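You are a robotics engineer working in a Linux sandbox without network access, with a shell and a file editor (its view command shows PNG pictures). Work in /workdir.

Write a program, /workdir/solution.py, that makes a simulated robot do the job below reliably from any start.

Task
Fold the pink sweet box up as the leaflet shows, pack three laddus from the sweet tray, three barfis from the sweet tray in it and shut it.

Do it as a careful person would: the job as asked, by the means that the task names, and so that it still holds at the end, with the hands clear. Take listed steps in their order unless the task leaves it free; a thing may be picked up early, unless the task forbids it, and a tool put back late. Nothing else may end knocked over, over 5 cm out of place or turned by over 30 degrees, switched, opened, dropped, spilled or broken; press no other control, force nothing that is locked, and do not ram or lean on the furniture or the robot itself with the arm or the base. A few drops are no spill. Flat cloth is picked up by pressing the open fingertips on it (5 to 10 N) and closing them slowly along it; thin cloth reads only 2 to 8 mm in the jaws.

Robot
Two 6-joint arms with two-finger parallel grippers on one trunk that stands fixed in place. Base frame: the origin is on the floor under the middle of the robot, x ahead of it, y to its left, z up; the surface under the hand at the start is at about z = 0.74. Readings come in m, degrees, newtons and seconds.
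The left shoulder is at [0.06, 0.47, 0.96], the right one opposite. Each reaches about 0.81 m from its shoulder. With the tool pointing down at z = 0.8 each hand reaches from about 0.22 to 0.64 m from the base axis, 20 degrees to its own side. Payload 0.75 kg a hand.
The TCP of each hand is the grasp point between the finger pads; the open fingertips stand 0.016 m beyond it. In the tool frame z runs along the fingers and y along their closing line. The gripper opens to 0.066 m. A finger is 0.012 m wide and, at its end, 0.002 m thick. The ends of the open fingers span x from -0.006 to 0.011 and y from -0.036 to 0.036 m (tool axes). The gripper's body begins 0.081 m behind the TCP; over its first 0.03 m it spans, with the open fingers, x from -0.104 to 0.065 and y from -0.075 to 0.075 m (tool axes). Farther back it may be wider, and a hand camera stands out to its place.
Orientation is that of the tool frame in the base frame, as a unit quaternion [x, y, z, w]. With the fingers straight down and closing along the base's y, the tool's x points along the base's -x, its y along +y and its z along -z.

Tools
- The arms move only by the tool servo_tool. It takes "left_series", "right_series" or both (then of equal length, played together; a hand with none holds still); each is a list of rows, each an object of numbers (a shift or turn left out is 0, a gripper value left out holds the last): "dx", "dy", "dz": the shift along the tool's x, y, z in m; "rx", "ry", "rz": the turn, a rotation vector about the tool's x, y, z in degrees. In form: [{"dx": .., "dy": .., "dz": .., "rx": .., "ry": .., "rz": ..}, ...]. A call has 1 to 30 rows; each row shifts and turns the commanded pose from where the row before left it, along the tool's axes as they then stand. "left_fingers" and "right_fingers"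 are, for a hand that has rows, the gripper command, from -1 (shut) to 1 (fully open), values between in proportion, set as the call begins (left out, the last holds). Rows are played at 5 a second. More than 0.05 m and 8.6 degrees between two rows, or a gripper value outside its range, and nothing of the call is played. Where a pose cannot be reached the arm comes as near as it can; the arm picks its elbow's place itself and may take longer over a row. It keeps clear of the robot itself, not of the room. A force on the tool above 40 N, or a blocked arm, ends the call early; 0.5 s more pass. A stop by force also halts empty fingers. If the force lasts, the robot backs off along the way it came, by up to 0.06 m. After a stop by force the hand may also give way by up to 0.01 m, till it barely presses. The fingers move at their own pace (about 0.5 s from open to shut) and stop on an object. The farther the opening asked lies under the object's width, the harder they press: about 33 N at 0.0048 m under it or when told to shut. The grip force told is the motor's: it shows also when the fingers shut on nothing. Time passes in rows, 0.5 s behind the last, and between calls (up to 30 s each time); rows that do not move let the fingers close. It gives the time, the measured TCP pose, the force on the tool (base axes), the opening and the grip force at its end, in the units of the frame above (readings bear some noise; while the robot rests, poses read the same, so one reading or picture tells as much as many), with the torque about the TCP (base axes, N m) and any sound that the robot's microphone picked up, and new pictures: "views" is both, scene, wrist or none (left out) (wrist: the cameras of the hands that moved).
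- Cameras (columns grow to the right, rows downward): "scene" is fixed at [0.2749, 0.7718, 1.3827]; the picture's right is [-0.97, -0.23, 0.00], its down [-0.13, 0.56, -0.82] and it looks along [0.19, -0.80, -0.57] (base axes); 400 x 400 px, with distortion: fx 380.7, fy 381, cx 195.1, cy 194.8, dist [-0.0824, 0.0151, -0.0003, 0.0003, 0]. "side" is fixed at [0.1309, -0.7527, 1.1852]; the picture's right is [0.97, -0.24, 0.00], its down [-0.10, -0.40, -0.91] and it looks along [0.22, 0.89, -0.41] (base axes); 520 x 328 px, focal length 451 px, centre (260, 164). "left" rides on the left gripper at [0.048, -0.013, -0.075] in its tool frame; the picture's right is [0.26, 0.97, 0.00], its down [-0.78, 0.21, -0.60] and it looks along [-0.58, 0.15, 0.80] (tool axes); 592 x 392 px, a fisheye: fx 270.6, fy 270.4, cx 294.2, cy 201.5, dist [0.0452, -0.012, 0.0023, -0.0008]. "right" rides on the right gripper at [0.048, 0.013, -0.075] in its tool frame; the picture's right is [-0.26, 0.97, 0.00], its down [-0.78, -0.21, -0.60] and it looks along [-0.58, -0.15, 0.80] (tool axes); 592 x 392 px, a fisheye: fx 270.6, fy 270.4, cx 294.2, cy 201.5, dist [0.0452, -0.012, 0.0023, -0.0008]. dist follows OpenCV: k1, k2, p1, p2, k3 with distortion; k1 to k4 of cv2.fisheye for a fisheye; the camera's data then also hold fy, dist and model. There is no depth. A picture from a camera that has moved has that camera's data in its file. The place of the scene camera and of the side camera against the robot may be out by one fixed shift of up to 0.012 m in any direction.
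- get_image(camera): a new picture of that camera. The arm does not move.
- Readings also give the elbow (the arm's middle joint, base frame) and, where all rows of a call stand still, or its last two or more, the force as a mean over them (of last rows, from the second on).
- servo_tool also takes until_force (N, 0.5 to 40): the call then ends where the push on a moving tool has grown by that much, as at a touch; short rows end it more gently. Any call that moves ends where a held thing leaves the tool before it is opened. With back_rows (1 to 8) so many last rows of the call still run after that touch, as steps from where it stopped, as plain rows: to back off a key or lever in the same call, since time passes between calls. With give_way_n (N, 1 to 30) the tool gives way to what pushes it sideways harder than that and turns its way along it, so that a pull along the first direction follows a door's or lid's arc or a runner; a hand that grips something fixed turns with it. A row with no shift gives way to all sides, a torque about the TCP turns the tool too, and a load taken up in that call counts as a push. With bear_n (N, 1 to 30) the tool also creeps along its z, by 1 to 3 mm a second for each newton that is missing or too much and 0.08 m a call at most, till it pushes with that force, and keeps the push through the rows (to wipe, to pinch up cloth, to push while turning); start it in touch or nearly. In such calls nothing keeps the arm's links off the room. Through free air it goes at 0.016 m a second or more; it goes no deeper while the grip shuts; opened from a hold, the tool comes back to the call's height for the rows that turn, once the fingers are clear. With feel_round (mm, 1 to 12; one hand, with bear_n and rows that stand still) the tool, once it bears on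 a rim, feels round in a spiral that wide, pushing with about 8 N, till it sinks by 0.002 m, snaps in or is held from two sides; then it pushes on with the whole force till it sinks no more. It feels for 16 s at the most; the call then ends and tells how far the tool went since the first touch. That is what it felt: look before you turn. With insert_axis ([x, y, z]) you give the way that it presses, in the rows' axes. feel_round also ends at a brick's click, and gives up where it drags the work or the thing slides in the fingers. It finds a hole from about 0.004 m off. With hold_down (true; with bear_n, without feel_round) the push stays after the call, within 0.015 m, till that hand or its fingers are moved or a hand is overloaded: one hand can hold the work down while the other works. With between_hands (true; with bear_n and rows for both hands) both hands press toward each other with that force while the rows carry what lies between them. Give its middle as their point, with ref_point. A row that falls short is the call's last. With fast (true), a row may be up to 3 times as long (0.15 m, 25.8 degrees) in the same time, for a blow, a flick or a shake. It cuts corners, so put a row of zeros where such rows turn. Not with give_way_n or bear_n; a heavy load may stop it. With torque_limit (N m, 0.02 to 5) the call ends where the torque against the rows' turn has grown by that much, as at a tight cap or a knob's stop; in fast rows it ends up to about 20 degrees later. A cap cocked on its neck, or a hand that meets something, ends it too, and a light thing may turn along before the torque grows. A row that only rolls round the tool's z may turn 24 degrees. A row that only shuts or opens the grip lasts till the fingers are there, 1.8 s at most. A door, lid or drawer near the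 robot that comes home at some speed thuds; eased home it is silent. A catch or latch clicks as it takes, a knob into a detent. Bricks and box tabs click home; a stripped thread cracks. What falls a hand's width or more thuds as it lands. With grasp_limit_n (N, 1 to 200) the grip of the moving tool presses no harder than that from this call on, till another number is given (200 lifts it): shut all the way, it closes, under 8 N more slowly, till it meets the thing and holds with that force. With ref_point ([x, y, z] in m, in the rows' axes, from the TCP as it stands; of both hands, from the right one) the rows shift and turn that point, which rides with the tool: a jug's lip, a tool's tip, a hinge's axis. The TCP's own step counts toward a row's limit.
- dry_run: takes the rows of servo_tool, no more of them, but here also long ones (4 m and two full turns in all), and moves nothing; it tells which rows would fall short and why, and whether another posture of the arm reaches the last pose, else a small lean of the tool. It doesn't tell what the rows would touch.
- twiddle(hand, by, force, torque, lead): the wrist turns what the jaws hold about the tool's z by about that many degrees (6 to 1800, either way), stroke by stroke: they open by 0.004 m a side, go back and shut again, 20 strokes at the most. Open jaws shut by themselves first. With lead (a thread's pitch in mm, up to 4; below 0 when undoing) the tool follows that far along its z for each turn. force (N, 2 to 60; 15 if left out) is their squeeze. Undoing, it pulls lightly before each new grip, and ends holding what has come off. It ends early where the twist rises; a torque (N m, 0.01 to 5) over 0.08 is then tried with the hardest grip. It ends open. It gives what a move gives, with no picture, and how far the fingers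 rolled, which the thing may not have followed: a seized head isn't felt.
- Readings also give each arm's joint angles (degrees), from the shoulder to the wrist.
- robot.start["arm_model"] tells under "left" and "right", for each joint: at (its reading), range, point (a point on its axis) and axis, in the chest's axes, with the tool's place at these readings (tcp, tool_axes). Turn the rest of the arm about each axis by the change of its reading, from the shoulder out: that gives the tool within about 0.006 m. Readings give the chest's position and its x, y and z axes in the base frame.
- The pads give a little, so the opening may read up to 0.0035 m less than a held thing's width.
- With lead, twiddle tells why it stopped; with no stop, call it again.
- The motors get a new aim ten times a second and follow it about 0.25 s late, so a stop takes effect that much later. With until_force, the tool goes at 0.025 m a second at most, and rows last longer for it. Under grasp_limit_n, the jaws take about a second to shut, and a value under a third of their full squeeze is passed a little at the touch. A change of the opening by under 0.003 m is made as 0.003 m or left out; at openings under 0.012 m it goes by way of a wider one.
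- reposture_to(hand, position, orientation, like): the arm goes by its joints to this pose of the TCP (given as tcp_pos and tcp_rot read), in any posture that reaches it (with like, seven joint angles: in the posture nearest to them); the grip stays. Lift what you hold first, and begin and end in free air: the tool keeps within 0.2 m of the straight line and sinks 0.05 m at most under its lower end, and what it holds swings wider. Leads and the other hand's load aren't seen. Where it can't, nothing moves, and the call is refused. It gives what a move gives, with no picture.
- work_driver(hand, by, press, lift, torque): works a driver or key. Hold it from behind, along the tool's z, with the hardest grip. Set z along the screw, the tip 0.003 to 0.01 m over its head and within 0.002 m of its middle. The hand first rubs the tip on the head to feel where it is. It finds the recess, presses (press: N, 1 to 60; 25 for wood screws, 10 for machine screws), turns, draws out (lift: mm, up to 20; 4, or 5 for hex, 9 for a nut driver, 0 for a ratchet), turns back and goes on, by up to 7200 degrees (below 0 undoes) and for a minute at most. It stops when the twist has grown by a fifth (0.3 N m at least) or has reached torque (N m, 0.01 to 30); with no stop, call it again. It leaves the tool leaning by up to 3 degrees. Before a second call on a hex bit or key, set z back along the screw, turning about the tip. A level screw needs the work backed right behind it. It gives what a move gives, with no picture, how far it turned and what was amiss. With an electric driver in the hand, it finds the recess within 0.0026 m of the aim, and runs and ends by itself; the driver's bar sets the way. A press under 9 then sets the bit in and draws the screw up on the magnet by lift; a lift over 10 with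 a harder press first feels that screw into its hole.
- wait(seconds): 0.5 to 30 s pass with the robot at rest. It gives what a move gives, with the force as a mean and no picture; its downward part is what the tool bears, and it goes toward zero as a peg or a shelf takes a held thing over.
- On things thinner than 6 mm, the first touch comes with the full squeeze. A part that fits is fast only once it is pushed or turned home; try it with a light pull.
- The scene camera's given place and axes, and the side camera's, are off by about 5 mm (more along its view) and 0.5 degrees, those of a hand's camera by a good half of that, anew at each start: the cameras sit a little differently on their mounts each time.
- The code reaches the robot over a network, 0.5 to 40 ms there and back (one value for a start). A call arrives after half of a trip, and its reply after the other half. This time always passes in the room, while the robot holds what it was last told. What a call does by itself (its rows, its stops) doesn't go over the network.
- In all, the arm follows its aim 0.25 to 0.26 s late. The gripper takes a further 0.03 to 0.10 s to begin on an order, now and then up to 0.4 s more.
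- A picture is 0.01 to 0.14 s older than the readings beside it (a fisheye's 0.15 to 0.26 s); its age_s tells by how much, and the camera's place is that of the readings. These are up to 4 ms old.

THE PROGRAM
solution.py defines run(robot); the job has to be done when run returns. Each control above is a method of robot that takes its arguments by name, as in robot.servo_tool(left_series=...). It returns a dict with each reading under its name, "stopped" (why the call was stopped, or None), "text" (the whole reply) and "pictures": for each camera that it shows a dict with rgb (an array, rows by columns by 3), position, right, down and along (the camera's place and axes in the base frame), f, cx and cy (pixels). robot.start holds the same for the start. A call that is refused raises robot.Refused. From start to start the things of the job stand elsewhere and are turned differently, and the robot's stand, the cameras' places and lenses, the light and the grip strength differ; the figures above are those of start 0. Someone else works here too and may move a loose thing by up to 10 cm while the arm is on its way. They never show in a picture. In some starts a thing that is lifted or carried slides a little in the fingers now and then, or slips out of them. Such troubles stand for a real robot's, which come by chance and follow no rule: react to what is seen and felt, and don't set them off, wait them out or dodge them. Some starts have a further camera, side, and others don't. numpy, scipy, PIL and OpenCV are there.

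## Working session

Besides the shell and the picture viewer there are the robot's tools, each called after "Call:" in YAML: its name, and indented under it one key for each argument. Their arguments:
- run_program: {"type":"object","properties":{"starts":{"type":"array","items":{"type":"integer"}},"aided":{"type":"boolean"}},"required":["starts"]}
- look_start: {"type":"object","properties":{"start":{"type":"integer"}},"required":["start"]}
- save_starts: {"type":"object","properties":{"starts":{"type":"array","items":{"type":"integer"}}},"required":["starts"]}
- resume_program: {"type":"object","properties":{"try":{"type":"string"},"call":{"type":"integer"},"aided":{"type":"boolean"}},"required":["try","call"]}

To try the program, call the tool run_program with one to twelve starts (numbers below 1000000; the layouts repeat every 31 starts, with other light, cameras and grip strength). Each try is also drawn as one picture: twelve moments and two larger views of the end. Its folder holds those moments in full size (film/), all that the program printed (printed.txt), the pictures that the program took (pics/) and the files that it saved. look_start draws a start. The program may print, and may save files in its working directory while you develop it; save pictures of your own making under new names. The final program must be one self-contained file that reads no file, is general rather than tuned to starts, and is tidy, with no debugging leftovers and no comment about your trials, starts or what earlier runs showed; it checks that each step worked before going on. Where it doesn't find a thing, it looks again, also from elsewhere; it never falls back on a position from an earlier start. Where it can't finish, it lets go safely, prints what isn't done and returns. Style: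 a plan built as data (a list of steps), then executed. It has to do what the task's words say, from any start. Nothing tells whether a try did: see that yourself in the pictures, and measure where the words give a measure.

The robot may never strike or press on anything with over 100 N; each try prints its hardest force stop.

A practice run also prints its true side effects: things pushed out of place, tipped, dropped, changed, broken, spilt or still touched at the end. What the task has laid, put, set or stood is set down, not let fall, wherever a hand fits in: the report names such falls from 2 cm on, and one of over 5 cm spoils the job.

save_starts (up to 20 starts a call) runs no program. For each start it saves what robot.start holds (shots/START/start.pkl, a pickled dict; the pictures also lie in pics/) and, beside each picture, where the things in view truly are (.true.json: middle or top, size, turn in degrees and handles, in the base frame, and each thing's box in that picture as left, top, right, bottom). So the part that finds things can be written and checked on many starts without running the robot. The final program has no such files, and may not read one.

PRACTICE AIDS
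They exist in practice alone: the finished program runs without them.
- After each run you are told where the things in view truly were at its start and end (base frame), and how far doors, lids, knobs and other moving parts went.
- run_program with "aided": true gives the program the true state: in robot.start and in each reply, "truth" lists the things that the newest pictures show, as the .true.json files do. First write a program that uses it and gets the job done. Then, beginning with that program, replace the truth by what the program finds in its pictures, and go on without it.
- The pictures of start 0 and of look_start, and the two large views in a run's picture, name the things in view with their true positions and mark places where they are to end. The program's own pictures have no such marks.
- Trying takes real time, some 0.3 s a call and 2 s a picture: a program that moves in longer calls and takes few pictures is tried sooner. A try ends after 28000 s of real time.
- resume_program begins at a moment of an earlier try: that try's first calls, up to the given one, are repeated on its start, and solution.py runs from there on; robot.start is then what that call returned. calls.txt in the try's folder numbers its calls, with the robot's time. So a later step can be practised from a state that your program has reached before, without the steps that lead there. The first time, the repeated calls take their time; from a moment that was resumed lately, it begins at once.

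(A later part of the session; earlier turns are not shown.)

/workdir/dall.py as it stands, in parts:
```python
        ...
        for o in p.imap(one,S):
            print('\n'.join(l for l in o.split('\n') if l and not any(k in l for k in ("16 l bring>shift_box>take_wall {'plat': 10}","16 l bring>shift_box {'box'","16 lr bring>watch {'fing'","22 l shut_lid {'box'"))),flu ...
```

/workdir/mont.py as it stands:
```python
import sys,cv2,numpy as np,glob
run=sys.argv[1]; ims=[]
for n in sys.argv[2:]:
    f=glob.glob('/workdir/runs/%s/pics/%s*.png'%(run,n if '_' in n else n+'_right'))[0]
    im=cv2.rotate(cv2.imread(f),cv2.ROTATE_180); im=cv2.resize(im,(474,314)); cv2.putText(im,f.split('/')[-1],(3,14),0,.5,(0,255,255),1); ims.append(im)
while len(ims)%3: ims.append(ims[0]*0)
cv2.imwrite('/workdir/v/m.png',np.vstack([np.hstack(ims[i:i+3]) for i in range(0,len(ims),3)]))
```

```bash
cd /workdir && for s in 46 49; do echo "## $s"; awk '/^=== 4 /{p=1} /^## moved/{if(p)exit} p' runs/088_start$s/log.txt | grep -a "##\|shift_box [LR]\|fit_box\|grip\|TROUBLE" | sed 's/bring>shift_box>//' | cut -c1-130 | head -16; done;  echo "## 46 step 6"; awk '/^=== 6 /{p=1} /^## moved/{if(p)exit} p' runs/088_start46/log.txt | grep -a "##\|shift_box [LR]\|fit_box\|TROUBLE" | sed 's/bring>shift_box>//' | cut -c1-130 | head -12; echo "## 48 step 6,7"; awk '/^## moved/{n++} n==2{p=1} /^=== 8/{p=0} p' runs/088_start48/log.txt | grep -av "stand_back\|JOINTS\|TEXT\|^ *$\|sight_box\|>watch" | grep -a -B14 "passed its limit" | sed 's/bring>shift_box>//' | cut -c1-150 | head -30
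```

```text
## 46
## moving the box to (402,127,-88.3)
94 245s take_wall>grip L4 e-0.3,0.7,0.5 F-1,-1,1 o2.1/22  sL90 
95 247s bring>shift_box L8 e1.9,0.0,0.5 F3,2,-2 o2.1/22 [330,128,742,-89] 
   fit_box (338,126,-89.6) err 8.3,-1.8,-0.6 m516 s0.80 0.1s
101 258s take_wall>grip L4 e-0.2,-0.5,0.4 F-1,-1,0 o2.1/22  sL89 
102 261s bring>shift_box L8 e-0.3,0.0,0.6 F2,1,-1 o2.1/22 [332,130,742,-89] 
   fit_box (340,129,-89.1) err 8.2,-1.4,-0.1 m515 s0.79 0.1s
108 272s take_wall>grip L4 e-0.7,0.9,-0.5 F-0,-1,1 o2.1/22  sL90 
109 274s bring>shift_box L8 e-1.1,1.5,-0.5 F0,1,1 o2.1/21 [332,131,742,-89] 
   fit_box (340,129,-89.2) err 8.1,-1.9,-0.2 m518 s0.80 0.1s
115 285s take_wall>grip L4 e-1.6,-0.5,-0.4 F-1,-1,1 o2.1/22 [331,132,742,-89] sL90 
116 287s bring>shift_box L8 e-2.3,1.0,-0.5 F0,1,7 o2.1/22  
   fit_box (340,130,-89.5) err 8.9,-1.8,-0.5 m514 s0.78 0.1s
122 298s take_wall>grip L4 e-0.6,-0.9,-0.3 F-0,-1,1 o2.1/22  sL90 
123 301s bring>shift_box L8 e-2.5,0.7,-0.3 F-1,0,7 o2.1/22 [332,132,742,-89] 
   fit_box (340,131,-89.7) err 8.2,-1.5,-0.7 m513 s0.79 0.1s
## 49
## moving the box to (258,113,-97.6)
77 220s take_wall>grip L4 e-1.2,-1.1,-0.1 F-2,-1,1 o1.8/33 [334,95,742,-89] sL90 
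78 223s bring>shift_box L12 e-1.8,4.7,1.3 F1,1,-4 o1.9/33 [249,112,743,-98] feL76 
   fit_box (280,108,-99.8) err 13.7,4.1,0.2 m435 s0.85 0.2s
84 234s take_wall>grip L4 e-1.0,-0.4,-0.9 F-1,-1,1 o1.8/33 [266,105,742,-100] sL90 
85 235s bring>shift_box L3 e-0.8,1.8,-0.4 F2,2,-2 o1.8/32 [246,110,742,-98] feL80 
   fit_box (279,109,-99.2) err 13.4,4.2,-0.2 m439 s0.86 0.1s
91 246s take_wall>grip L4 e-2.2,-0.5,-0.0 F-1,-1,1 o1.8/33 [266,108,742,-100] sL90 
92 247s bring>shift_box L3 e-2.1,2.5,0.7 F2,2,-3 o1.8/33 [247,112,742,-98] feL79 
   fit_box (278,111,-99.0) err 14.3,4.0,-0.0 m431 s0.84 0.1s
98 259s take_wall>grip L4 e-1.3,1.1,-0.6 F-2,-1,1 o1.8/33 [265,108,742,-99] sL90 feL56 
99 260s bring>shift_box L3 e-1.9,3.3,-0.2 F2,3,-2 o1.8/34 [246,112,742,-98] feL80 
   fit_box (278,111,-98.9) err 13.2,4.6,0.1 m433 s0.84 0.1s
105 271s take_wall>grip L4 e-1.3,2.0,-0.7 F-1,-1,1 o1.8/33 [265,108,742,-99] sL90 
106 272s bring>shift_box L3 e-0.9,2.4,-0.2 F1,3,-3 o1.8/33 [244,111,742,-98] feL82 
   fit_box (276,110,-99.1) err 13.3,4.1,-0.1 m425 s0.84 0.1s
## 46 step 6
## moving the box to (392,13,-100.3)
201 469s bring>shift_box L13 e-2.0,0.5,-4.2 F5,2,-2 o2.1/22 [328,82,742,-100] 
   fit_box (336,80,-100.1) err 8.0,-2.2,-0.1 m625 s0.80 0.1s
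208 484s bring>shift_box L11 e-0.9,2.1,-1.5 F2,2,-1 o2.1/22 [328,81,743,-100,t1] 
   fit_box (336,78,-100.7) err 7.8,-2.6,-0.7 m604 s0.78 0.1s
215 500s bring>shift_box L11 e-1.7,1.4,-1.3 F-3,-2,0 o2.1/22 [329,82,743,-100,t1] 
   fit_box (337,79,-100.7) err 8.1,-3.3,-0.7 m605 s0.78 0.1s
222 515s bring>shift_box L11 e-2.8,1.5,-1.6 F-3,-1,0 o2.1/22 [328,83,743,-100,t1] 
   fit_box (335,80,-100.4) err 7.4,-3.0,-0.4 m603 s0.78 0.1s
229 530s bring>shift_box L11 e-2.7,2.8,-0.5 F-4,-4,0 o2.1/22 [330,83,744,-100,t1] 
   fit_box (337,80,-100.6) err 7.5,-3.4,-0.6 m606 s0.77 0.1s
236 546s bring>shift_box L11 e-2.9,1.5,0.8 F-3,-3,1 o2.1/22 [329,83,743,-100,t1] 
## 48 step 6,7
252 575s fold_ear R10 e5.5,5.7,-4.9 F-3,4,-2 o45.3/0  beR70 sR73 
253 576s fold_ear R4 e5.4,8.5,-2.8 F-3,5,-1 o45.3/0  beR126 sR68 
254 585s fold_ear>wait  
255 586s fold_ear R5 e1.0,3.8,2.5 F2,-1,0 o45.0/0  beR75 
256 588s fold_ear>rise R3 e2.7,2.2,-3.5 F-1,0,-2 o45.0/0  
257 589s fold_ear>rise>ease_off L2 e2.7,2.6,4.3 F1,1,-1 o0.0/17 [338,101,742,-90] 
258 590s fold_ear>rise L4 e-1.4,-1.1,0.2 F0,-1,-2 o0.0/18  
   fit_box (347,99,-89.5) err 8.5,-2.0,0.5 m603 s0.72 beR 79/75.0 sR 65/68.0 2.3s
=== 7 fold in the left front ear @259
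260 598s fold_ear>pin>hover L12 e-1.1,-1.5,-2.7 F0,-1,-1 o66.0/0 R12 e0.2,0.1,1.5 F4,-4,0 o0.0/18  
261 600s fold_ear>pin R7 e0.4,1.2,0.7 F1,-2,1 o0.0/18  
262 602s fold_ear>pin R3 e0.4,1.6,-0.2 F-5,4,17 o0.0/17 [338,101,741,-90] 
263 604s fold_ear>hover L10 e-0.6,3.6,0.8 F-1,0,2 o45.0/0  
264 606s fold_ear L6 e0.3,1.0,40.0 F-0,-0,8 o45.6/0 
       feL-1 sL79 {'stopped': 'stopped in row 5 (left hand): the force on the tool passed its limit at 50 N (the readings are from after the '}
!! TROUBLE stopped in row 5 (left hand): the force on the tool passed its limit at 50 N (the readings are from after the stop); the commanded pose is 
```

```bash
cd /workdir && awk '/^=== 7/{p=1} /^=== 8/{p=0} p' runs/088_start48/log.txt | grep -av "stand_back\|^ *$" | cut -c1-330 | sed -n '3,32p'; sed -n '/^def touching/,/^def square_side/p' src/h_folding.py; python3 mont.py 088_start48 263 2>&1 | tail -1
```

```text
    sight_box (345,99,-89.5) moved -1.0,-0.2,-0.1 err 7.5,-2.3,0.5 m111 s0.89
261 600s fold_ear>pin R7 e0.4,1.2,0.7 F1,-2,1 o0.0/18  
262 602s fold_ear>pin R3 e0.4,1.6,-0.2 F-5,4,17 o0.0/17 [338,101,741,-90] 
263 604s fold_ear>hover L10 e-0.6,3.6,0.8 F-1,0,2 o45.0/0  
    sight_box (345,99,-89.6) moved -0.8,0.2,-0.1 err 6.7,-2.0,0.4 m118 s0.57
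264 606s fold_ear L6 e0.3,1.0,40.0 F-0,-0,8 o45.6/0 
      JOINTS [45.8, 17.9, 0.0, 124.1, 29.5, 42.9, 18.5] cmd [-46.5  24.2 123.3 -32.7  37.4 -12.8] [244.5 180.  767.3] aim [-45.9  24.2 123.9 -34.1  36.4 -16.2] read [0.2426, 0.1865, 0.8025] 
      TEXT clock: 605.7 left joints allow a turn about the tool's z of: [190.0, -150.0] stops so far: 1, the hardest at 50 N stopped in row 5 (left hand): the force on the tool passed its limit at 50 N (the readings are from after the stop); the commanded pose is now the measured one 
       feL-1 sL79 {'stopped': 'stopped in row 5 (left hand): the force on the tool passed its limit at 50 N (the readings are from after the '}
!! TROUBLE stopped in row 5 (left hand): the force on the tool passed its limit at 50 N (the readings are from after the stop); the commanded pose is now the measured one fold_ear>harmless_stop
273 616s inspect>watch L12 e0.7,-1.3,2.5 F2,2,-1 o65.8/0 R12 e-3.0,-1.7,-1.1 F-2,2,-0 o66.0/0  
   fit_box (346,99,-89.4) err 8.4,-2.1,0.6 m663 s0.80 feL -11/-12.9 sL 75/76.5 2.4s
!! TROUBLE it does not look right afterwards 
276 624s fold_ear>pin>hover R12 e2.1,3.9,0.5 F4,-3,1 o0.0/17  
    sight_box (346,99,-89.4) moved -0.8,-0.3,-0.0 err 7.5,-2.3,0.6 m110 s0.90
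277 626s fold_ear>pin R7 e1.8,-1.1,0.3 F4,-2,-0 o0.0/17  
278 627s fold_ear>pin R3 e1.1,-0.8,-0.5 F-0,-0,17 o0.0/17 [338,101,741,-90] 
279 629s fold_ear>hover L8 e-0.4,0.3,1.0 F0,1,1 o44.8/0  
    sight_box (345,99,-89.5) moved -0.6,0.5,-0.1 err 7.0,-1.9,0.5 m147 s0.68
280 631s fold_ear L6 e-0.6,1.5,0.7 F-3,-1,5 o45.0/0  
281 633s fold_ear L7 e-0.2,0.1,-0.3 F-2,-2,-0 o44.9/0  feL27 
282 635s fold_ear L11 e1.6,-0.4,0.6 F1,-1,-2 o45.0/0  feL85 
283 637s fold_ear L4 e0.5,-1.4,0.1 F-2,-2,2 o45.0/0 [338,100,741,-90] feL146 
284 645s fold_ear>wait  
285 647s fold_ear L7 e0.1,1.4,-0.3 F-0,1,1 o44.8/0  feL86 sL73 
286 648s fold_ear>rise L3 e0.6,0.3,0.5 F-1,0,-2 o44.8/0  
287 649s fold_ear>rise>ease_off R2 e-0.1,-1.0,1.4 F-2,2,-2 o0.0/17 [338,101,742,-90] 
288 650s fold_ear>rise R4 e1.4,-0.9,-5.1 F0,0,-2 o0.0/17  
289 654s inspect>watch L15 e0.7,0.0,0.1 F1,2,-2 o65.8/0 R15 e-2.1,-0.2,-0.2 F-1,2,1 o65.5/0  
   fit_box (345,98,-89.3) err 7.4,-2.9,0.7 m695 s0.81 feL 85/86.2 sL 71/72.8 2.2s
def touching(panel, panel_frame, pose, surface, off):
    """This pose, shifted along the panel's normal till the surface is `off` from its outer face."""
    points = put(inverse(panel_frame) @ pose, surface)
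    depth = max(points[panel.outside(points) < 0, 2], default=0)
    return shifted(pose, -panel_frame[:3, 2] * (CARD / 2 + depth + off))


def fold_ear(job, side, end, pin_place, pin_attitude, first_lean, last_lean, most_spin, radius):
    """The flat inside of a finger, turning with the ear, bends it well past square."""
    hand, helper = job.hands[side], job.hands[OTHER[side]]
    name, wall, toward = f'{side} {end} ear', f'{side} side', 1 if end == 'back' else -1
    opening, top, standing = 0.045, 148, job.angles[wall]
    finger = np.sign(leaning(-90)[0, 1] * hand.sign)

    def pose(angle, off=0.0):
        lean = np.add(first_lean, np.subtract(last_lean, first_lean) * ramp(angle, 40, 110))
        axes = leaning(-90 + hand.sign * toward * np.clip(angle, 0, most_spin), *lean)
        wall_angle = np.interp(angle, [0, 50, 90, 150],
                               [standing, min(standing, 84), min(standing, 82), 74])
        ear = job.panel(name, **{wall: wall_angle, name: angle})
        place = on_blank(ear, hand.sign * (99.5 + 8 * ramp(angle, 40, 90)),
                         toward * (65.7 + radius))
        return touching(BOX.panels[name], ear, hand.at(axes, place),
                        finger_surface(finger, opening), off)

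    pin(job, helper, pin_place, pin_attitude)
    hand.point = tip(finger, opening)
    start, along = min(job.angles[name], 0), job.panel(wall)[:3, 0] * hand.sign
    hover(job, hand, shifted(pose(start, 0.010), along * 0.06), opening)
    hand.through([pose(start, 0.008)])
    for angles in (np.linspace(start, 30, 3), (45, 60, 75, 90), np.linspace(105, top, 4)):
        hand.through([pose(angle) for angle in angles])
    job.wait(8)
    hand.through([pose(angle, 0.003) for angle in np.arange(top - 15, 69, -15)], 0.012)
    job.angles.update({name: 84, wall: 73})
    hand.rise(0.055)
    helper.rise(0.08)


def square_side(job, side):
```

```bash
cd /workdir && ls && wc -l src/*.py final.py && cat src/j_plan.py
```

```text
__pycache__
ar
body.py
build
c3.py
c4.py
cal1.py
cal2.py
cam.py
core.py
d4.py
d5.py
d6.py
dall.py
dall.txt
dev.py
dry.py
dry2.py
ed.py
exp
exp_tray.py
final.py
go
kin.py
last
lg
log.txt
mont.py
mover.py
mover2.py
old
old2
ops.py
pics
plot.py
raw.pkl
rl
runs
sbtest.py
shots
slid.py
sm
solution.py
src
st
start0
state.pkl
states
stub
t1.py
tb
tr.py
traytest.py
traytest2.py
v
vd.py
vis.py
x1.py
x2.py
x3.py
zoom.py
   132 src/a_geometry.py
   121 src/b_arm.py
   142 src/c_shapes.py
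   315 src/d_vision.py
   236 src/e_motion.py
   176 src/f_looking.py
   143 src/g_shifting.py
   496 src/h_folding.py
   234 src/i_packing.py
   138 src/j_plan.py
  2151 final.py
  4284 total
# -------------------------------------------------------------------------------------- the plan

# Where the box has to lie for each stage, so that both arms reach it.
SIDES_SITE = on_table(0.343, 0.10, -90)
CREASE_SITE = on_table(0.334, 0.113, -18)
FRONT_SITE = on_table(0.338, 0.115, -21)
WALL_SITE = on_table(0.39, 0.05, -26)
LID_SITE = on_table(0.31, 0.08, -90)
PACKING_SITE = on_table(0.33, 0.05, 5)
TRIES = 4

# A step brings the box to its site, acts, measures the creases that are then in doubt, and checks.
Step = namedtuple('Step', 'name site action arguments check doubts', defaults=((),))


def folding(name, site, action, arguments, wanted, doubts=()):
    """A step after which each crease in `wanted` must be folded between (least, most)."""
    def check(job):
        return all(least <= job.angles[crease] <= most for crease, (least, most) in wanted.items())

    alone = [{crease: (-50 if 'ear' in crease else 0, 110)} for crease in wanted
             if not any(crease in doubt for doubt in doubts)]
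    return Step(name, site, action, arguments, check, (*alone, *doubts))


def surveyed(rounds):
    return lambda job: len({sighting.round for sighting in job.sightings}) >= rounds


def holds(kind, count):
    return lambda job: count_packed(job, kind) >= count


def side_step(side, *arguments):
    return folding(f'fold up the {side} side', SIDES_SITE, fold_side, (side, *arguments),
                   {f'{side} side': (62, 100)},
                   [{f'{side} {end} ear': (-30, 0)} for end in ('front', 'back')])


def ear_step(side, end, *arguments):
    return folding(f'fold in the {side} {end} ear', SIDES_SITE, fold_ear, (side, end, *arguments),
                   {f'{side} {end} ear': (68, 110)}, [{f'{side} side': (50, 100)}])


ROLL_STAGES = [{'front': (10, 90), 'top': (0, 80), 'inner': (0, 100)},
               {'front': (10, 55), 'top': (0, 60), 'inner': (0, 20)}]
LID_STAGES = [{'back': (35, 88), 'lid': (30, 93), 'tuck': (45, 87)},
              {'back': (30, 88)}, {'lid': (25, 93)}, {'tuck': (25, 87)}]
BACK_EARS = [{f'{side} back ear': (30, 110)} for side in SIGN]
TRAY_BACK = Step('put the tray back', None, put_tray_back, (), tray_is_home)
PLAN = [
    Step('find the blank', None, survey, (), surveyed(1)),
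    Step('put the tray aside', None, put_tray_aside, (), tray_is_aside),
    Step('lay the blank ready', SIDES_SITE, survey, (), surveyed(2)),
    side_step('left', (45, 0), (-90, 28, 0)),
    side_step('right', (-52, 0), (-90, -26, 0)),
    ear_step('right', 'front', (-39, 49), (-83, -22, 2), (15, 15), (15, 1), 84, 38),
    ear_step('right', 'back', (-38, -33), (-40, -22, 2), (23, -4), (28, 2), 72, 34),
    ear_step('left', 'front', (40, 25), (-150, 21, 8), (-14, 14), (-14, 4), 83, 38),
    ear_step('left', 'back', (40, -21), (-140, 16, -9), (-15, -1), (-23, 10), 66, 34),
    *(folding(f'square the {side} side', SIDES_SITE, square_side, (side,),
              {f'{side} side': (77, 100)}) for side in SIGN),
    folding('crease the front wall', CREASE_SITE, crease_front, (), {'front': (9, 60)}),
    Step('fold up the front wall and roll it in', FRONT_SITE, fold_front, (WALL_SITE,),
         front_is_locked, ROLL_STAGES + BACK_EARS),
    folding('fold up the back wall', WALL_SITE, fold_back, (),
            {'back': (28, 70)}, [{'lid': (0, 45)}, *BACK_EARS]),
    folding("fold the lid's flaps", LID_SITE, fold_flaps, (),
            {'left wing': (80, 120), 'right wing': (80, 120), 'tuck': (30, 90)},
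            [{'back': (25, 70)}, {'lid': (20, 70)}]),
    *(Step(f'pack {kind} number {count}', PACKING_SITE, pack, (kind,), holds(kind, count))
      for kind in KINDS for count in (1, 2, 3)),
    folding('shut the box', PACKING_SITE, shut_lid, (),
            {'back': (78, 110), 'lid': (82, 120), 'tuck': (45, 120)}, LID_STAGES),
    TRAY_BACK,
]


def stand_back(job):
    """Lets go of everything and draws both hands up out of the work."""
    for hand in job.hands.values():
        for _ in range(2):
            try:
                hand.move([hand.pose()] * 2, push=[NO_PUSH] * 2)
                if hand.pose()[2, 3] < 0.2:
                    opening = hand.reading('opening')
                    wider = np.clip(opening + 0.012, 0.05, WIDE_OPEN)
                    hand.let_go(wider if opening > 0.0008 else 0, 0.06)
                break
            except (Trouble, job.robot.Refused):
                continue


def attempt(job, action, *arguments):
    """Runs an action; on trouble the hands stand back and the trouble is returned."""
    try:
        action(job, *arguments)
    except (Trouble, job.robot.Refused, ValueError, LookupError) as trouble:
        stand_back(job)
        return trouble
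    return None


def perform(job, step):
    if step.site is not None:
        bring(job, step.site)
    step.action(job, *step.arguments)


def verify(job, step, troubled):
    if job.sightings and (step.doubts or troubled):
        inspect(job, step.doubts)
    if not step.check(job):
        raise Trouble('it does not look right afterwards')


def carry_out(job, step):
    """Tries a step till its check holds; returns what stood in the way, or None."""
    for _ in range(TRIES):
        trouble = attempt(job, perform, step)
        fault = attempt(job, verify, step, trouble is not None)
        if fault is None:
            return None
    return trouble or fault


def run(robot):
    job = Job(robot)
    for index, step in enumerate(PLAN):
        trouble = carry_out(job, step)
        if trouble is not None:
            undone = PLAN[index:]
            if step is not TRAY_BACK and carry_out(job, TRAY_BACK) is None:
                undone.remove(TRAY_BACK)
            print(f'Could not {step.name}: {trouble}.')
            print('Not done:', '; '.join(later.name for later in undone))
            return
    print('The box is folded, packed and shut.')
```

```bash
cd /workdir && cat src/g_shifting.py && cat dev.py
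```

```text
# -------------------------------------------------------------------------- bringing the box about

WORK_RIGHT_EDGE = -0.085
WALL_GRIP_HEIGHT = 22
FRONT_WALL_MIDDLE = -65.6


def kept_clear(job, pose):
    """This pose of the box, shifted so that it keeps off the leaflet and the tray."""
    x, y, _ = BOX.points(pose, job.angles).T
    return shifted(pose, (min(LEAFLET_FOOT - x.max(), 0), max(WORK_RIGHT_EDGE - y.min(), 0), 0))


def blank_spot(place):
    """The spot nearest to this place where a fingertip stands well on the flat blank."""
    spots = grid((-0.125, 0.125), (-0.15, 0.27), (0, 0), step=0.005)[::2]
    spots = spots[np.any([panel.outside(spots) < -0.009 for panel in BOX.panels.values()], axis=0)]
    return spots[length(spots - place).argmin()] + UP * 0.0033


def pressing_pose(job, hand, place, motions):
    """A pose that presses on the blank near this place and can follow its motions; else None."""
    spot, halfway = blank_spot(place), job.box @ motions[len(motions) // 2]
    inward = unit(put(inverse(halfway), SHOULDER[hand.name])[:2] - spot[:2])
    for lean, spin in product((12, 22, 3, 32), (0, 30, -30)):
        axes = leaning(np.degrees(np.arctan2(inward[1], inward[0])) + spin, *inward * lean)
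        pose = at(axes, spot, low_corner(axes))
        stages = (np.eye(4), *motions[::3], motions[-1])
        if room(hand.name, [job.box @ motion @ pose for motion in stages]) > 0:
            return pose
    return None


def two_presses(job, motions):
    """Poses in which both hands press on the blank, well apart; None if there are none."""
    halfway = job.box @ motions[len(motions) // 2]
    toward = unit((put(inverse(halfway), SHOULDER['right']) - BLANK_MIDDLE) * [1, 1, 0])
    for spread, turn in product((0.125, 0.105, 0.15), (0, 25, -25)):
        arm = rotation(UP * turn) @ toward * spread
        poses = {hand: pressing_pose(job, hand, BLANK_MIDDLE + arm * hand.sign, motions)
                 for hand in job.hands.values()}
        if all(pose is not None for pose in poses.values()) and all(
                arms_apart(*(job.box @ motion @ pose for pose in poses.values())) > 0.03
                for motion in (np.eye(4), motions[-1])):
            return poses
    return None


def plan_stroke(job, site):
    """Motions of the flat blank toward its site, and the poses of the hands that press on it."""
    def motions_with(turn):
        goal = at(rotation(UP * (yaw_of(job.box) + turn)), put(site, BLANK_MIDDLE), BLANK_MIDDLE)
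        return line(np.eye(4), job.local(kept_clear(job, goal)), 0.006, 1.5, BLANK_MIDDLE)

    turn = wrap(yaw_of(site) - yaw_of(job.box))
    for most in (48, 30, 15):
        motions = motions_with(turn / (abs(turn) // most + 1))
        poses = two_presses(job, motions)
        if poses is not None:
            return motions, poses
    motions = motions_with(0)
    pose = pressing_pose(job, job.left, BLANK_MIDDLE, motions)
    if pose is None:
        raise Trouble('the blank is out of reach')
    return motions, {job.left: pose}


def slide_blank(job, site):
    """Fingertips press on the flat blank and take it along."""
    press = 12
    motions, poses = plan_stroke(job, site)
    for hand, pose in poses.items():
        hand.point = low_corner(pose[:3, :3])
        hover(job, hand, shifted(pose, UP * 0.07), 0)
        hand.through([pose])
        hand.stay(3, push=-UP * press)
    moves = {}
    for hand in poses:
        path = [motion @ hand.goal() for motion in motions]
        ahead = np.diff([put(pose, hand.point) for pose in (hand.goal(), *path)], axis=0)
        friction = 0.35 * ahead / (length(ahead)[:, None] + 1e-4)
        moves[hand] = Move(path, None, press * (friction - UP))
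    job.play(moves)
    job.box = job.box @ motions[-1]
    job.play({hand: Move([hand.goal()] * 2, None, NO_PUSH) for hand in poses})
    job.play({hand: Move(hand.straight([shifted(hand.goal(), UP * 0.07)], 0.02)) for hand in poses})


def wall_pose(wall, spin, tilt=0):
    if wall == 'front':
        return at(leaning(spin, tilt, 0), mm(0, FRONT_WALL_MIDDLE, WALL_GRIP_HEIGHT), tip())
    return at(leaning(spin, 0, tilt), mm(92 * SIGN[wall.split()[0]], 0, WALL_GRIP_HEIGHT), tip())


def take_wall(job, hand, wall, pose):
    """Pinches a standing wall from above; a side that leans out is drawn upright."""
    hand.point = tip()
    outward = X * np.sign(pose[0, 3]) * 0.035 * cos(job.angles[wall]) * (wall != 'front')
    hover(job, hand, shifted(pose, outward + UP * 0.063), 0.038)
    hand.through([shifted(pose, outward), pose], free=wall == 'front')
    hand.grip(0.001, 0.014)


def reachable_part(arm, poses):
    """How many of these poses the arm can go through, one after the other."""
    return next((index for index in range(len(poses))
                 if room(arm, poses[max(index - 1, 0):index + 1]) < 0), len(poses))


def shift_box(job, site):
    """Takes the box by a wall as far toward its site as one grip allows."""
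    route = [kept_clear(job, pose) for pose in line(job.box, site, 0.008, 2.5)]
    route = [job.box, *line(job.box, route[0], 0.008, 2.5), *route[1:]]
    if job.angles['inner'] > 70:
        grips = product(job.hands.values(), ['front'], (0, 15, -15), (180, 0))
    else:
        walls = [wall for wall in ('right side', 'left side') if job.angles[wall] > 55]
        grips = product(job.hands.values(), walls, (0, 15, -15), (-90, 90))
    options = [(hand, wall, wall_pose(wall, spin, tilt)) for hand, wall, tilt, spin in grips]
    parts = [reachable_part(hand.name, [place @ pose for place in route])
             for hand, _, pose in options]
    if max(parts, default=0) < min(len(route), 5):
        raise Trouble('the box is out of reach')
    hand, wall, pose = options[np.argmax(parts)]
    take_wall(job, hand, wall, pose)
    route, held = route[1:max(parts)], hand.goal()
    hand.move([job.local(place) @ held for place in route])
    job.box = route[-1]
    hand.let_go(0.03, 0.06)


def bring(job, site):
    """Moves the box to this site, unless its lid lies over the walls."""
    tolerance = (0.022, 9) if job.packed else (0.012, 5)
    for _ in range(8):
        if is_near(job.box, site, *tolerance) or job.angles['back'] + job.angles['lid'] > 125:
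            return
        if max(job.angles.values()) > 55:
            shift_box(job, site)
        else:
            slide_blank(job, site)
        inspect(job)
    raise Trouble('the box does not get to its place')
"""practice harness: logs, compares with the truth, saves states; the program itself is final.py"""
import sys,os,pickle,glob,time,traceback,json
import numpy as np
import final as F
from final import *
NAMES={'front wall':'front','wall top':'top','inner wall':'inner','back wall':'back','lid flap':'tuck','left lid wing':'left wing','right lid wing':'right wing'}
SHORT={'left side':'sL','right side':'sR','front':'fr','top':'top','inner':'in','back':'bk','lid':'lid','tuck':'tk','left front ear':'feL','right front ear':'feR','left back ear':'beL','right back ear':'beR','left wing':'wL','right wing':'wR'}
class S: n=0; box=None; ang={}; tray=None; sweets=[]; job=None; step=-1; last={}; log=None; dump=None; pics={}; fresh={}; tilt=0; z=0; verbose=False
def log(*a):
    if S.log is None: S.log=open('log.txt','w')
    print(*a,file=S.log,flush=True)
def tag():
    st=[f.name for f in traceback.extract_stack() if f.filename.endswith('final.py')]
    return '>'.join(s for s in st if s not in('run','attempt','perform','verify','carry_out','move','through','play','stay','call','<genexpr>','<lambda>','approach','<listcomp>'))
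def truth(r):
    th=r.get('truth')
    if not th: return ''
    out=''; S.fresh={}
    for e in th:
        if e['name']=='pink sweet box':
            S.box=on_table(*e['centre'][:2],e['yaw']); S.tilt=e['tilt']; t='[%d,%d,%d,%d%s]'%(*np.round(np.array(e['centre'])*1e3),e['yaw'],',t%s'%e['tilt'] if e['tilt'] else '')
            if t!=S.last.get('b'): out+=t
            S.last['b']=t
        elif e['name']=='sweet tray': S.tray=on_table(*e['centre'][:2],e['yaw'])
        elif 'now' in e and e['name'].startswith('pink'):
            n=e['name'][15:]; n=NAMES.get(n,n); S.fresh[n]=e['now']
            if abs(e['now']-S.last.get(n,0))>=1.5: out+=' %s%d'%(SHORT[n],round(e['now'])); S.last[n]=e['now']
            S.ang[n]=e['now']
    S.sweets=[e for e in th if e['name'] in KINDS]
    return out
class Proxy:
    def __init__(s,robot): s.r=robot; s.start=robot.start; s.Refused=robot.Refused
    def __getattr__(s,name):
        def call(**k):
            try: r=getattr(s.r,name)(**k)
            except s.Refused as e: log('REFUSED',name,tag(),e); raise
            S.n+=1; out=[]
            for c,p in (r.get('pictures') or {}).items(): p['file']='%s/pics/%03d_%s.png'%(os.getcwd(),S.n,c)
            job=S.job; old=job.reply; job.reply=r
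            for h in job.hands.values():
                if h.name+'_series' in k:
                    e=h.miss()*1e3; f=np.array(r[h.name+'_wrist_force'])@job.box[:3,:3]
                    out+=['%s%d e%.1f,%.1f,%.1f F%.0f,%.0f,%.0f o%.1f/%.0f'%(h.name[0].upper(),len(k[h.name+'_series']),*e,*f,r[h.name+'_opening']*1e3,r[h.name+'_grip_force'])]
                    if np.abs(e).max()>35 or S.verbose: out+=['\n      JOINTS',r[h.name+'_joint angles'],'cmd',np.round(np.degrees(joints_for(h.name,h.command)),1),np.round(h.command[:3,3]*1e3,1),'aim',np.round(np.degrees(h.aim),1),'read',r[h.name+'_tcp_pos'],'\n      TEXT',' '.join(l for l in r['text'].splitlines() if not l.startswith(('left_','right_','chest','truth')))[:500],'\n     ']
            job.reply=old
            extra={a[:30]:str(b)[:110] for a,b in r.items() if not a.startswith(('left_','right_','chest','stopped ')) and a not in('text','truth','pictures','clock') and b and 'allow' not in a and 'so far' not in a}
            log(S.n,'%.0fs'%r['clock'],tag(),*out,truth(r),extra or '')
            return r
        return call
def err(T,Tt,period=360):
    if Tt is None or T is None: return ''
    return 'err %.1f,%.1f,%.1f'%(*(T[:2,3]-Tt[:2,3])*1e3,wrap(yaw_of(T)-yaw_of(Tt),period))
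def pz(T): return '(%.0f,%.0f,%.1f)'%(*T[:2,3]*1e3,yaw_of(T))
def vdump(kind,views,**k):
    if S.dump is None: S.dump=open('vision.pkl','wb')
    pickle.dump(dict(kind=kind,n=S.n,step=S.step,tag=tag(),views=[({a:b for a,b in v.lens.items() if a!='rgb'},v.pose,[f.astype('f4') for f in v.fingers]) for v in views],tbox=S.box,tang=dict(S.ang),fresh=dict(S.fresh),ttray=S.tray,sweets=S.sweets,**k),S.dump); S.dump.flush()
def wrapf(name):
    def deco(w):
        f=getattr(F,name); setattr(F,name,lambda *a,**k:w(f,*a,**k))
    return deco
@wrapf('fit_box')
def _(f,views,pose,angles,doubts):
    t=time.process_time(); fit=f(views,pose,angles,doubts); vdump('box',views,pose=pose,angles=dict(angles),doubts=doubts,fit=tuple(fit)); ranges=[n for d in doubts for n in d]
    log('   fit_box',pz(fit.pose),err(fit.pose,S.box),'m%d s%.2f'%(fit.matched,fit.support),*['%s %.0f/%s'%(SHORT[n],fit.angles[n],S.fresh.get(n,'?')) for n in ranges],'%.1fs'%(time.process_time()-t)); return fit
@wrapf('fit_edges')
def _(f,views,shape,pose,angles,*a):
    fit=f(views,shape,pose,angles,*a); caller=sys._getframe(2).f_code.co_name
    if caller=='<genexpr>':
        S.fits.append(fit)
        if len(S.fits)==1: vdump('edges',views,shape=shape.colour,pose=pose,angles=dict(angles),args=a,caller='sight_box',fit=tuple(fit))
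    elif caller not in('fit_box',):
        vdump('edges',views,shape=shape.colour,pose=pose,angles=dict(angles),args=a,caller=caller,fit=tuple(fit))
        if caller!='fit_camera': log('   ',caller,pz(fit.pose),'moved %.1f,%.1f,%.1f'%(*gap(pose,fit.pose)[:2]*1e3,gap(pose,fit.pose)[5]),err(fit.pose,S.box) if shape is BOX else err(fit.pose,S.tray,180),'m%d s%.2f'%(fit.matched,fit.support))
        else: log('    fit_camera',pz(fit.pose),'m%d s%.2f'%(fit.matched,fit.support))
    return fit
def serr(sw):
    c=[e for e in S.sweets if e['name']==sw.kind]
    if not c: return ''
    e=min(c,key=lambda e:length(np.array(e['centre'][:2])-sw.pose[:2,3])); return '%.1f,%.1f'%tuple((sw.pose[:2,3]-e['centre'][:2])*1e3)+(',%.0f'%wrap(yaw_of(sw.pose)-e['yaw'],90) if sw.kind=='barfi' else '')
@wrapf('find_sweets')
def _(f,view,kind):
    r=f(view,kind); vdump('sweets',[view],what=kind); log('    find',kind,*[pz(s.pose)+serr(s) for s in r]); return r
@wrapf('fit_sweet')
def _(f,view,kind,place):
    r=f(view,kind,place)
    if sys._getframe(2).f_code.co_name!='find_sweets': vdump('sweet',[view],what=kind,place=place); log('    fit',kind,pz(r[0].pose),serr(r[0]),'%.2f'%r[1])
    return r
@wrapf('solve_arms')
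def _(f,sightings,box):
    r=f(sightings,box); pickle.dump((sightings,box,S.box),open('sightings%d.pkl'%sightings[-1].round,'wb'))
    for n,(o,m) in r[0].items(): log('    cal',n,np.round(np.degrees(o),2),np.round(m[:3,3]*1e3,1),np.round(gap(np.eye(4),m)[3:],2))
    log('    cal box',pz(r[1]),err(r[1],S.box),'misfit %.2f'%r[2],len(sightings)); return r
@wrapf('follow_box')
def _(f,job,hand,hold):
    b=job.box; f(job,hand,hold); log('    follow_box',err(b,S.box),'->',err(job.box,S.box))
@wrapf('sight_box')
def _(f,job,hand):
    b=job.box; S.fits=[]
    try: f(job,hand)
    finally: log('    sight_box',pz(job.box),'moved %.1f,%.1f,%.1f'%(*gap(b,job.box)[:2]*1e3,gap(b,job.box)[5]),err(job.box,S.box),*['m%d s%.2f'%(x.matched,x.support) for x in S.fits[:1 if abs(F.merit(S.fits[1])/(F.merit(S.fits[0])+1e-9)-1)<.15 else 2]])
@wrapf('stand_back')
def _(f,job):
    e=sys.exc_info()[1]
    if isinstance(e,(ValueError,LookupError)): log('!! BUG',traceback.format_exc()[-600:])
    f(job)
_init=F.Trouble.__init__
def _ti(s,*a): _init(s,*a); log('!! TROUBLE',*a,tag())
F.Trouble.__init__=_ti
def key(r): return np.r_[r['clock']/1e3,r['left_tcp_pos'],r['right_tcp_pos']]
def save(job,label):
    r,rep=job.robot,job.reply; job.robot=job.reply=None
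    pickle.dump((key(rep),S.n,S.step,label,job,S.ang,S.box,S.tray),open('state_%03d.pkl'%S.n,'wb')); job.robot,job.reply=r,rep
def restore(robot,load=None):
    best=pickle.load(open('/workdir/runs/'+load,'rb')) if load else None
    for f in [] if load else sorted(glob.glob('/workdir/runs/*/state_*.pkl'),reverse=True)[:3000]:
        try: st=pickle.load(open(f,'rb'))
        except Exception: continue
        if np.abs(st[0]-key(robot.start)).max()<.0006: best=st; log('resumed',f); break
    _,S.n,S.step,_,job,S.ang,S.box,S.tray=best
    for k,v in vars(Job(robot)).items():
        if not hasattr(job,k): setattr(job,k,v)
    for h in job.hands.values(): h.watching=getattr(h,'watching',True)
    job.robot,job.reply=robot,robot.start; job.in_step=not load
    return job
class Done(BaseException): pass
def main(robot,stop=99,tries=None,hook=None,load=None,n=0,pre=None,step=None,abort=True):
    rb=Proxy(robot); first=0; truth(robot.start)
    if tries: F.TRIES=tries
    for c,p in (robot.start.get('pictures') or {}).items(): p['file']='%s/pics/000_%s.png'%(os.getcwd(),c)
    if robot.start['clock']>0.5: job=restore(rb,load); first=S.step if step is None else step; S.n=n or S.n
    else: job=Job(rb)
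    S.job=job; co=F.carry_out; idx={id(s):i for i,s in enumerate(F.PLAN)}
    if hook: return hook(job)
    if pre: pre(job)
    def carry_out(_,step,*a):
        i=idx.get(id(step),S.step)
        if i<first: return None
        if i==len(F.PLAN)-1 and S.step<i-1 and abort: raise Done
        if i>=stop: raise Done
        S.step=i; save(job,step.name); log('=== %d %s @%d'%(i,step.name,S.n)); return co(job,step,*a)
    F.carry_out=carry_out
    try: F.run(rb)
    except Done: S.step=stop; save(job,'stop')
    except Exception: log('!! CRASH',traceback.format_exc()); print('crashed')
    log('END',S.n,'%.0fs'%job.reply['clock'],'cpu %.0f'%time.process_time(),{SHORT[k]:round(v) for k,v in S.ang.items()})
@wrapf('choose_grasp')
def _(f,job,sweets,kind):
    t=time.process_time(); g=f(job,sweets,kind); log('    grasp',kind,np.round(put(inverse(job.tray),g.sweet.pose[:3,3])[:2]*1e3),g[1:],'%.1fs'%(time.process_time()-t)); return g
def offset_strip(dy):
    def pre(job):
        f=F.on_inner
        def g(*a):
            return f(*a)+(Y*dy if sys._getframe(1).f_code.co_name=='pose' and sum(a[1:4])<104 else 0)
        F.on_inner=g
    return pre
def shaker(steps):
    """leaves the box somewhere else than the program believes, once at each of these steps"""
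    def pre(job):
        rng=np.random.default_rng(int(abs(job.reply['left_tcp_pos'][0])*1e4)); f=F.perform; done=set()
        def perform(job,step):
            if S.step in steps and S.step not in done:
                done.add(S.step)
                for _ in range(200):
                    a=rng.uniform(0,360); d=rng.uniform(.05,.1)
                    site=on_table(*(step.site[:2,3]+d*np.array([cos(a),sin(a)])),yaw_of(step.site)+rng.uniform(-15,15))
                    P=BOX.points(site,job.angles)
                    if P[:,0].min()>.2 and P[:,0].max()<.62 and P[:,1].min()>-.085: break
                log('## moving the box to',pz(site))
                try: F.bring(job,site)
                except F.Trouble: F.stand_back(job)
                job.box=step.site
                log('## moved; believed',pz(job.box))
            f(job,step)
        F.perform=perform
    return pre
```

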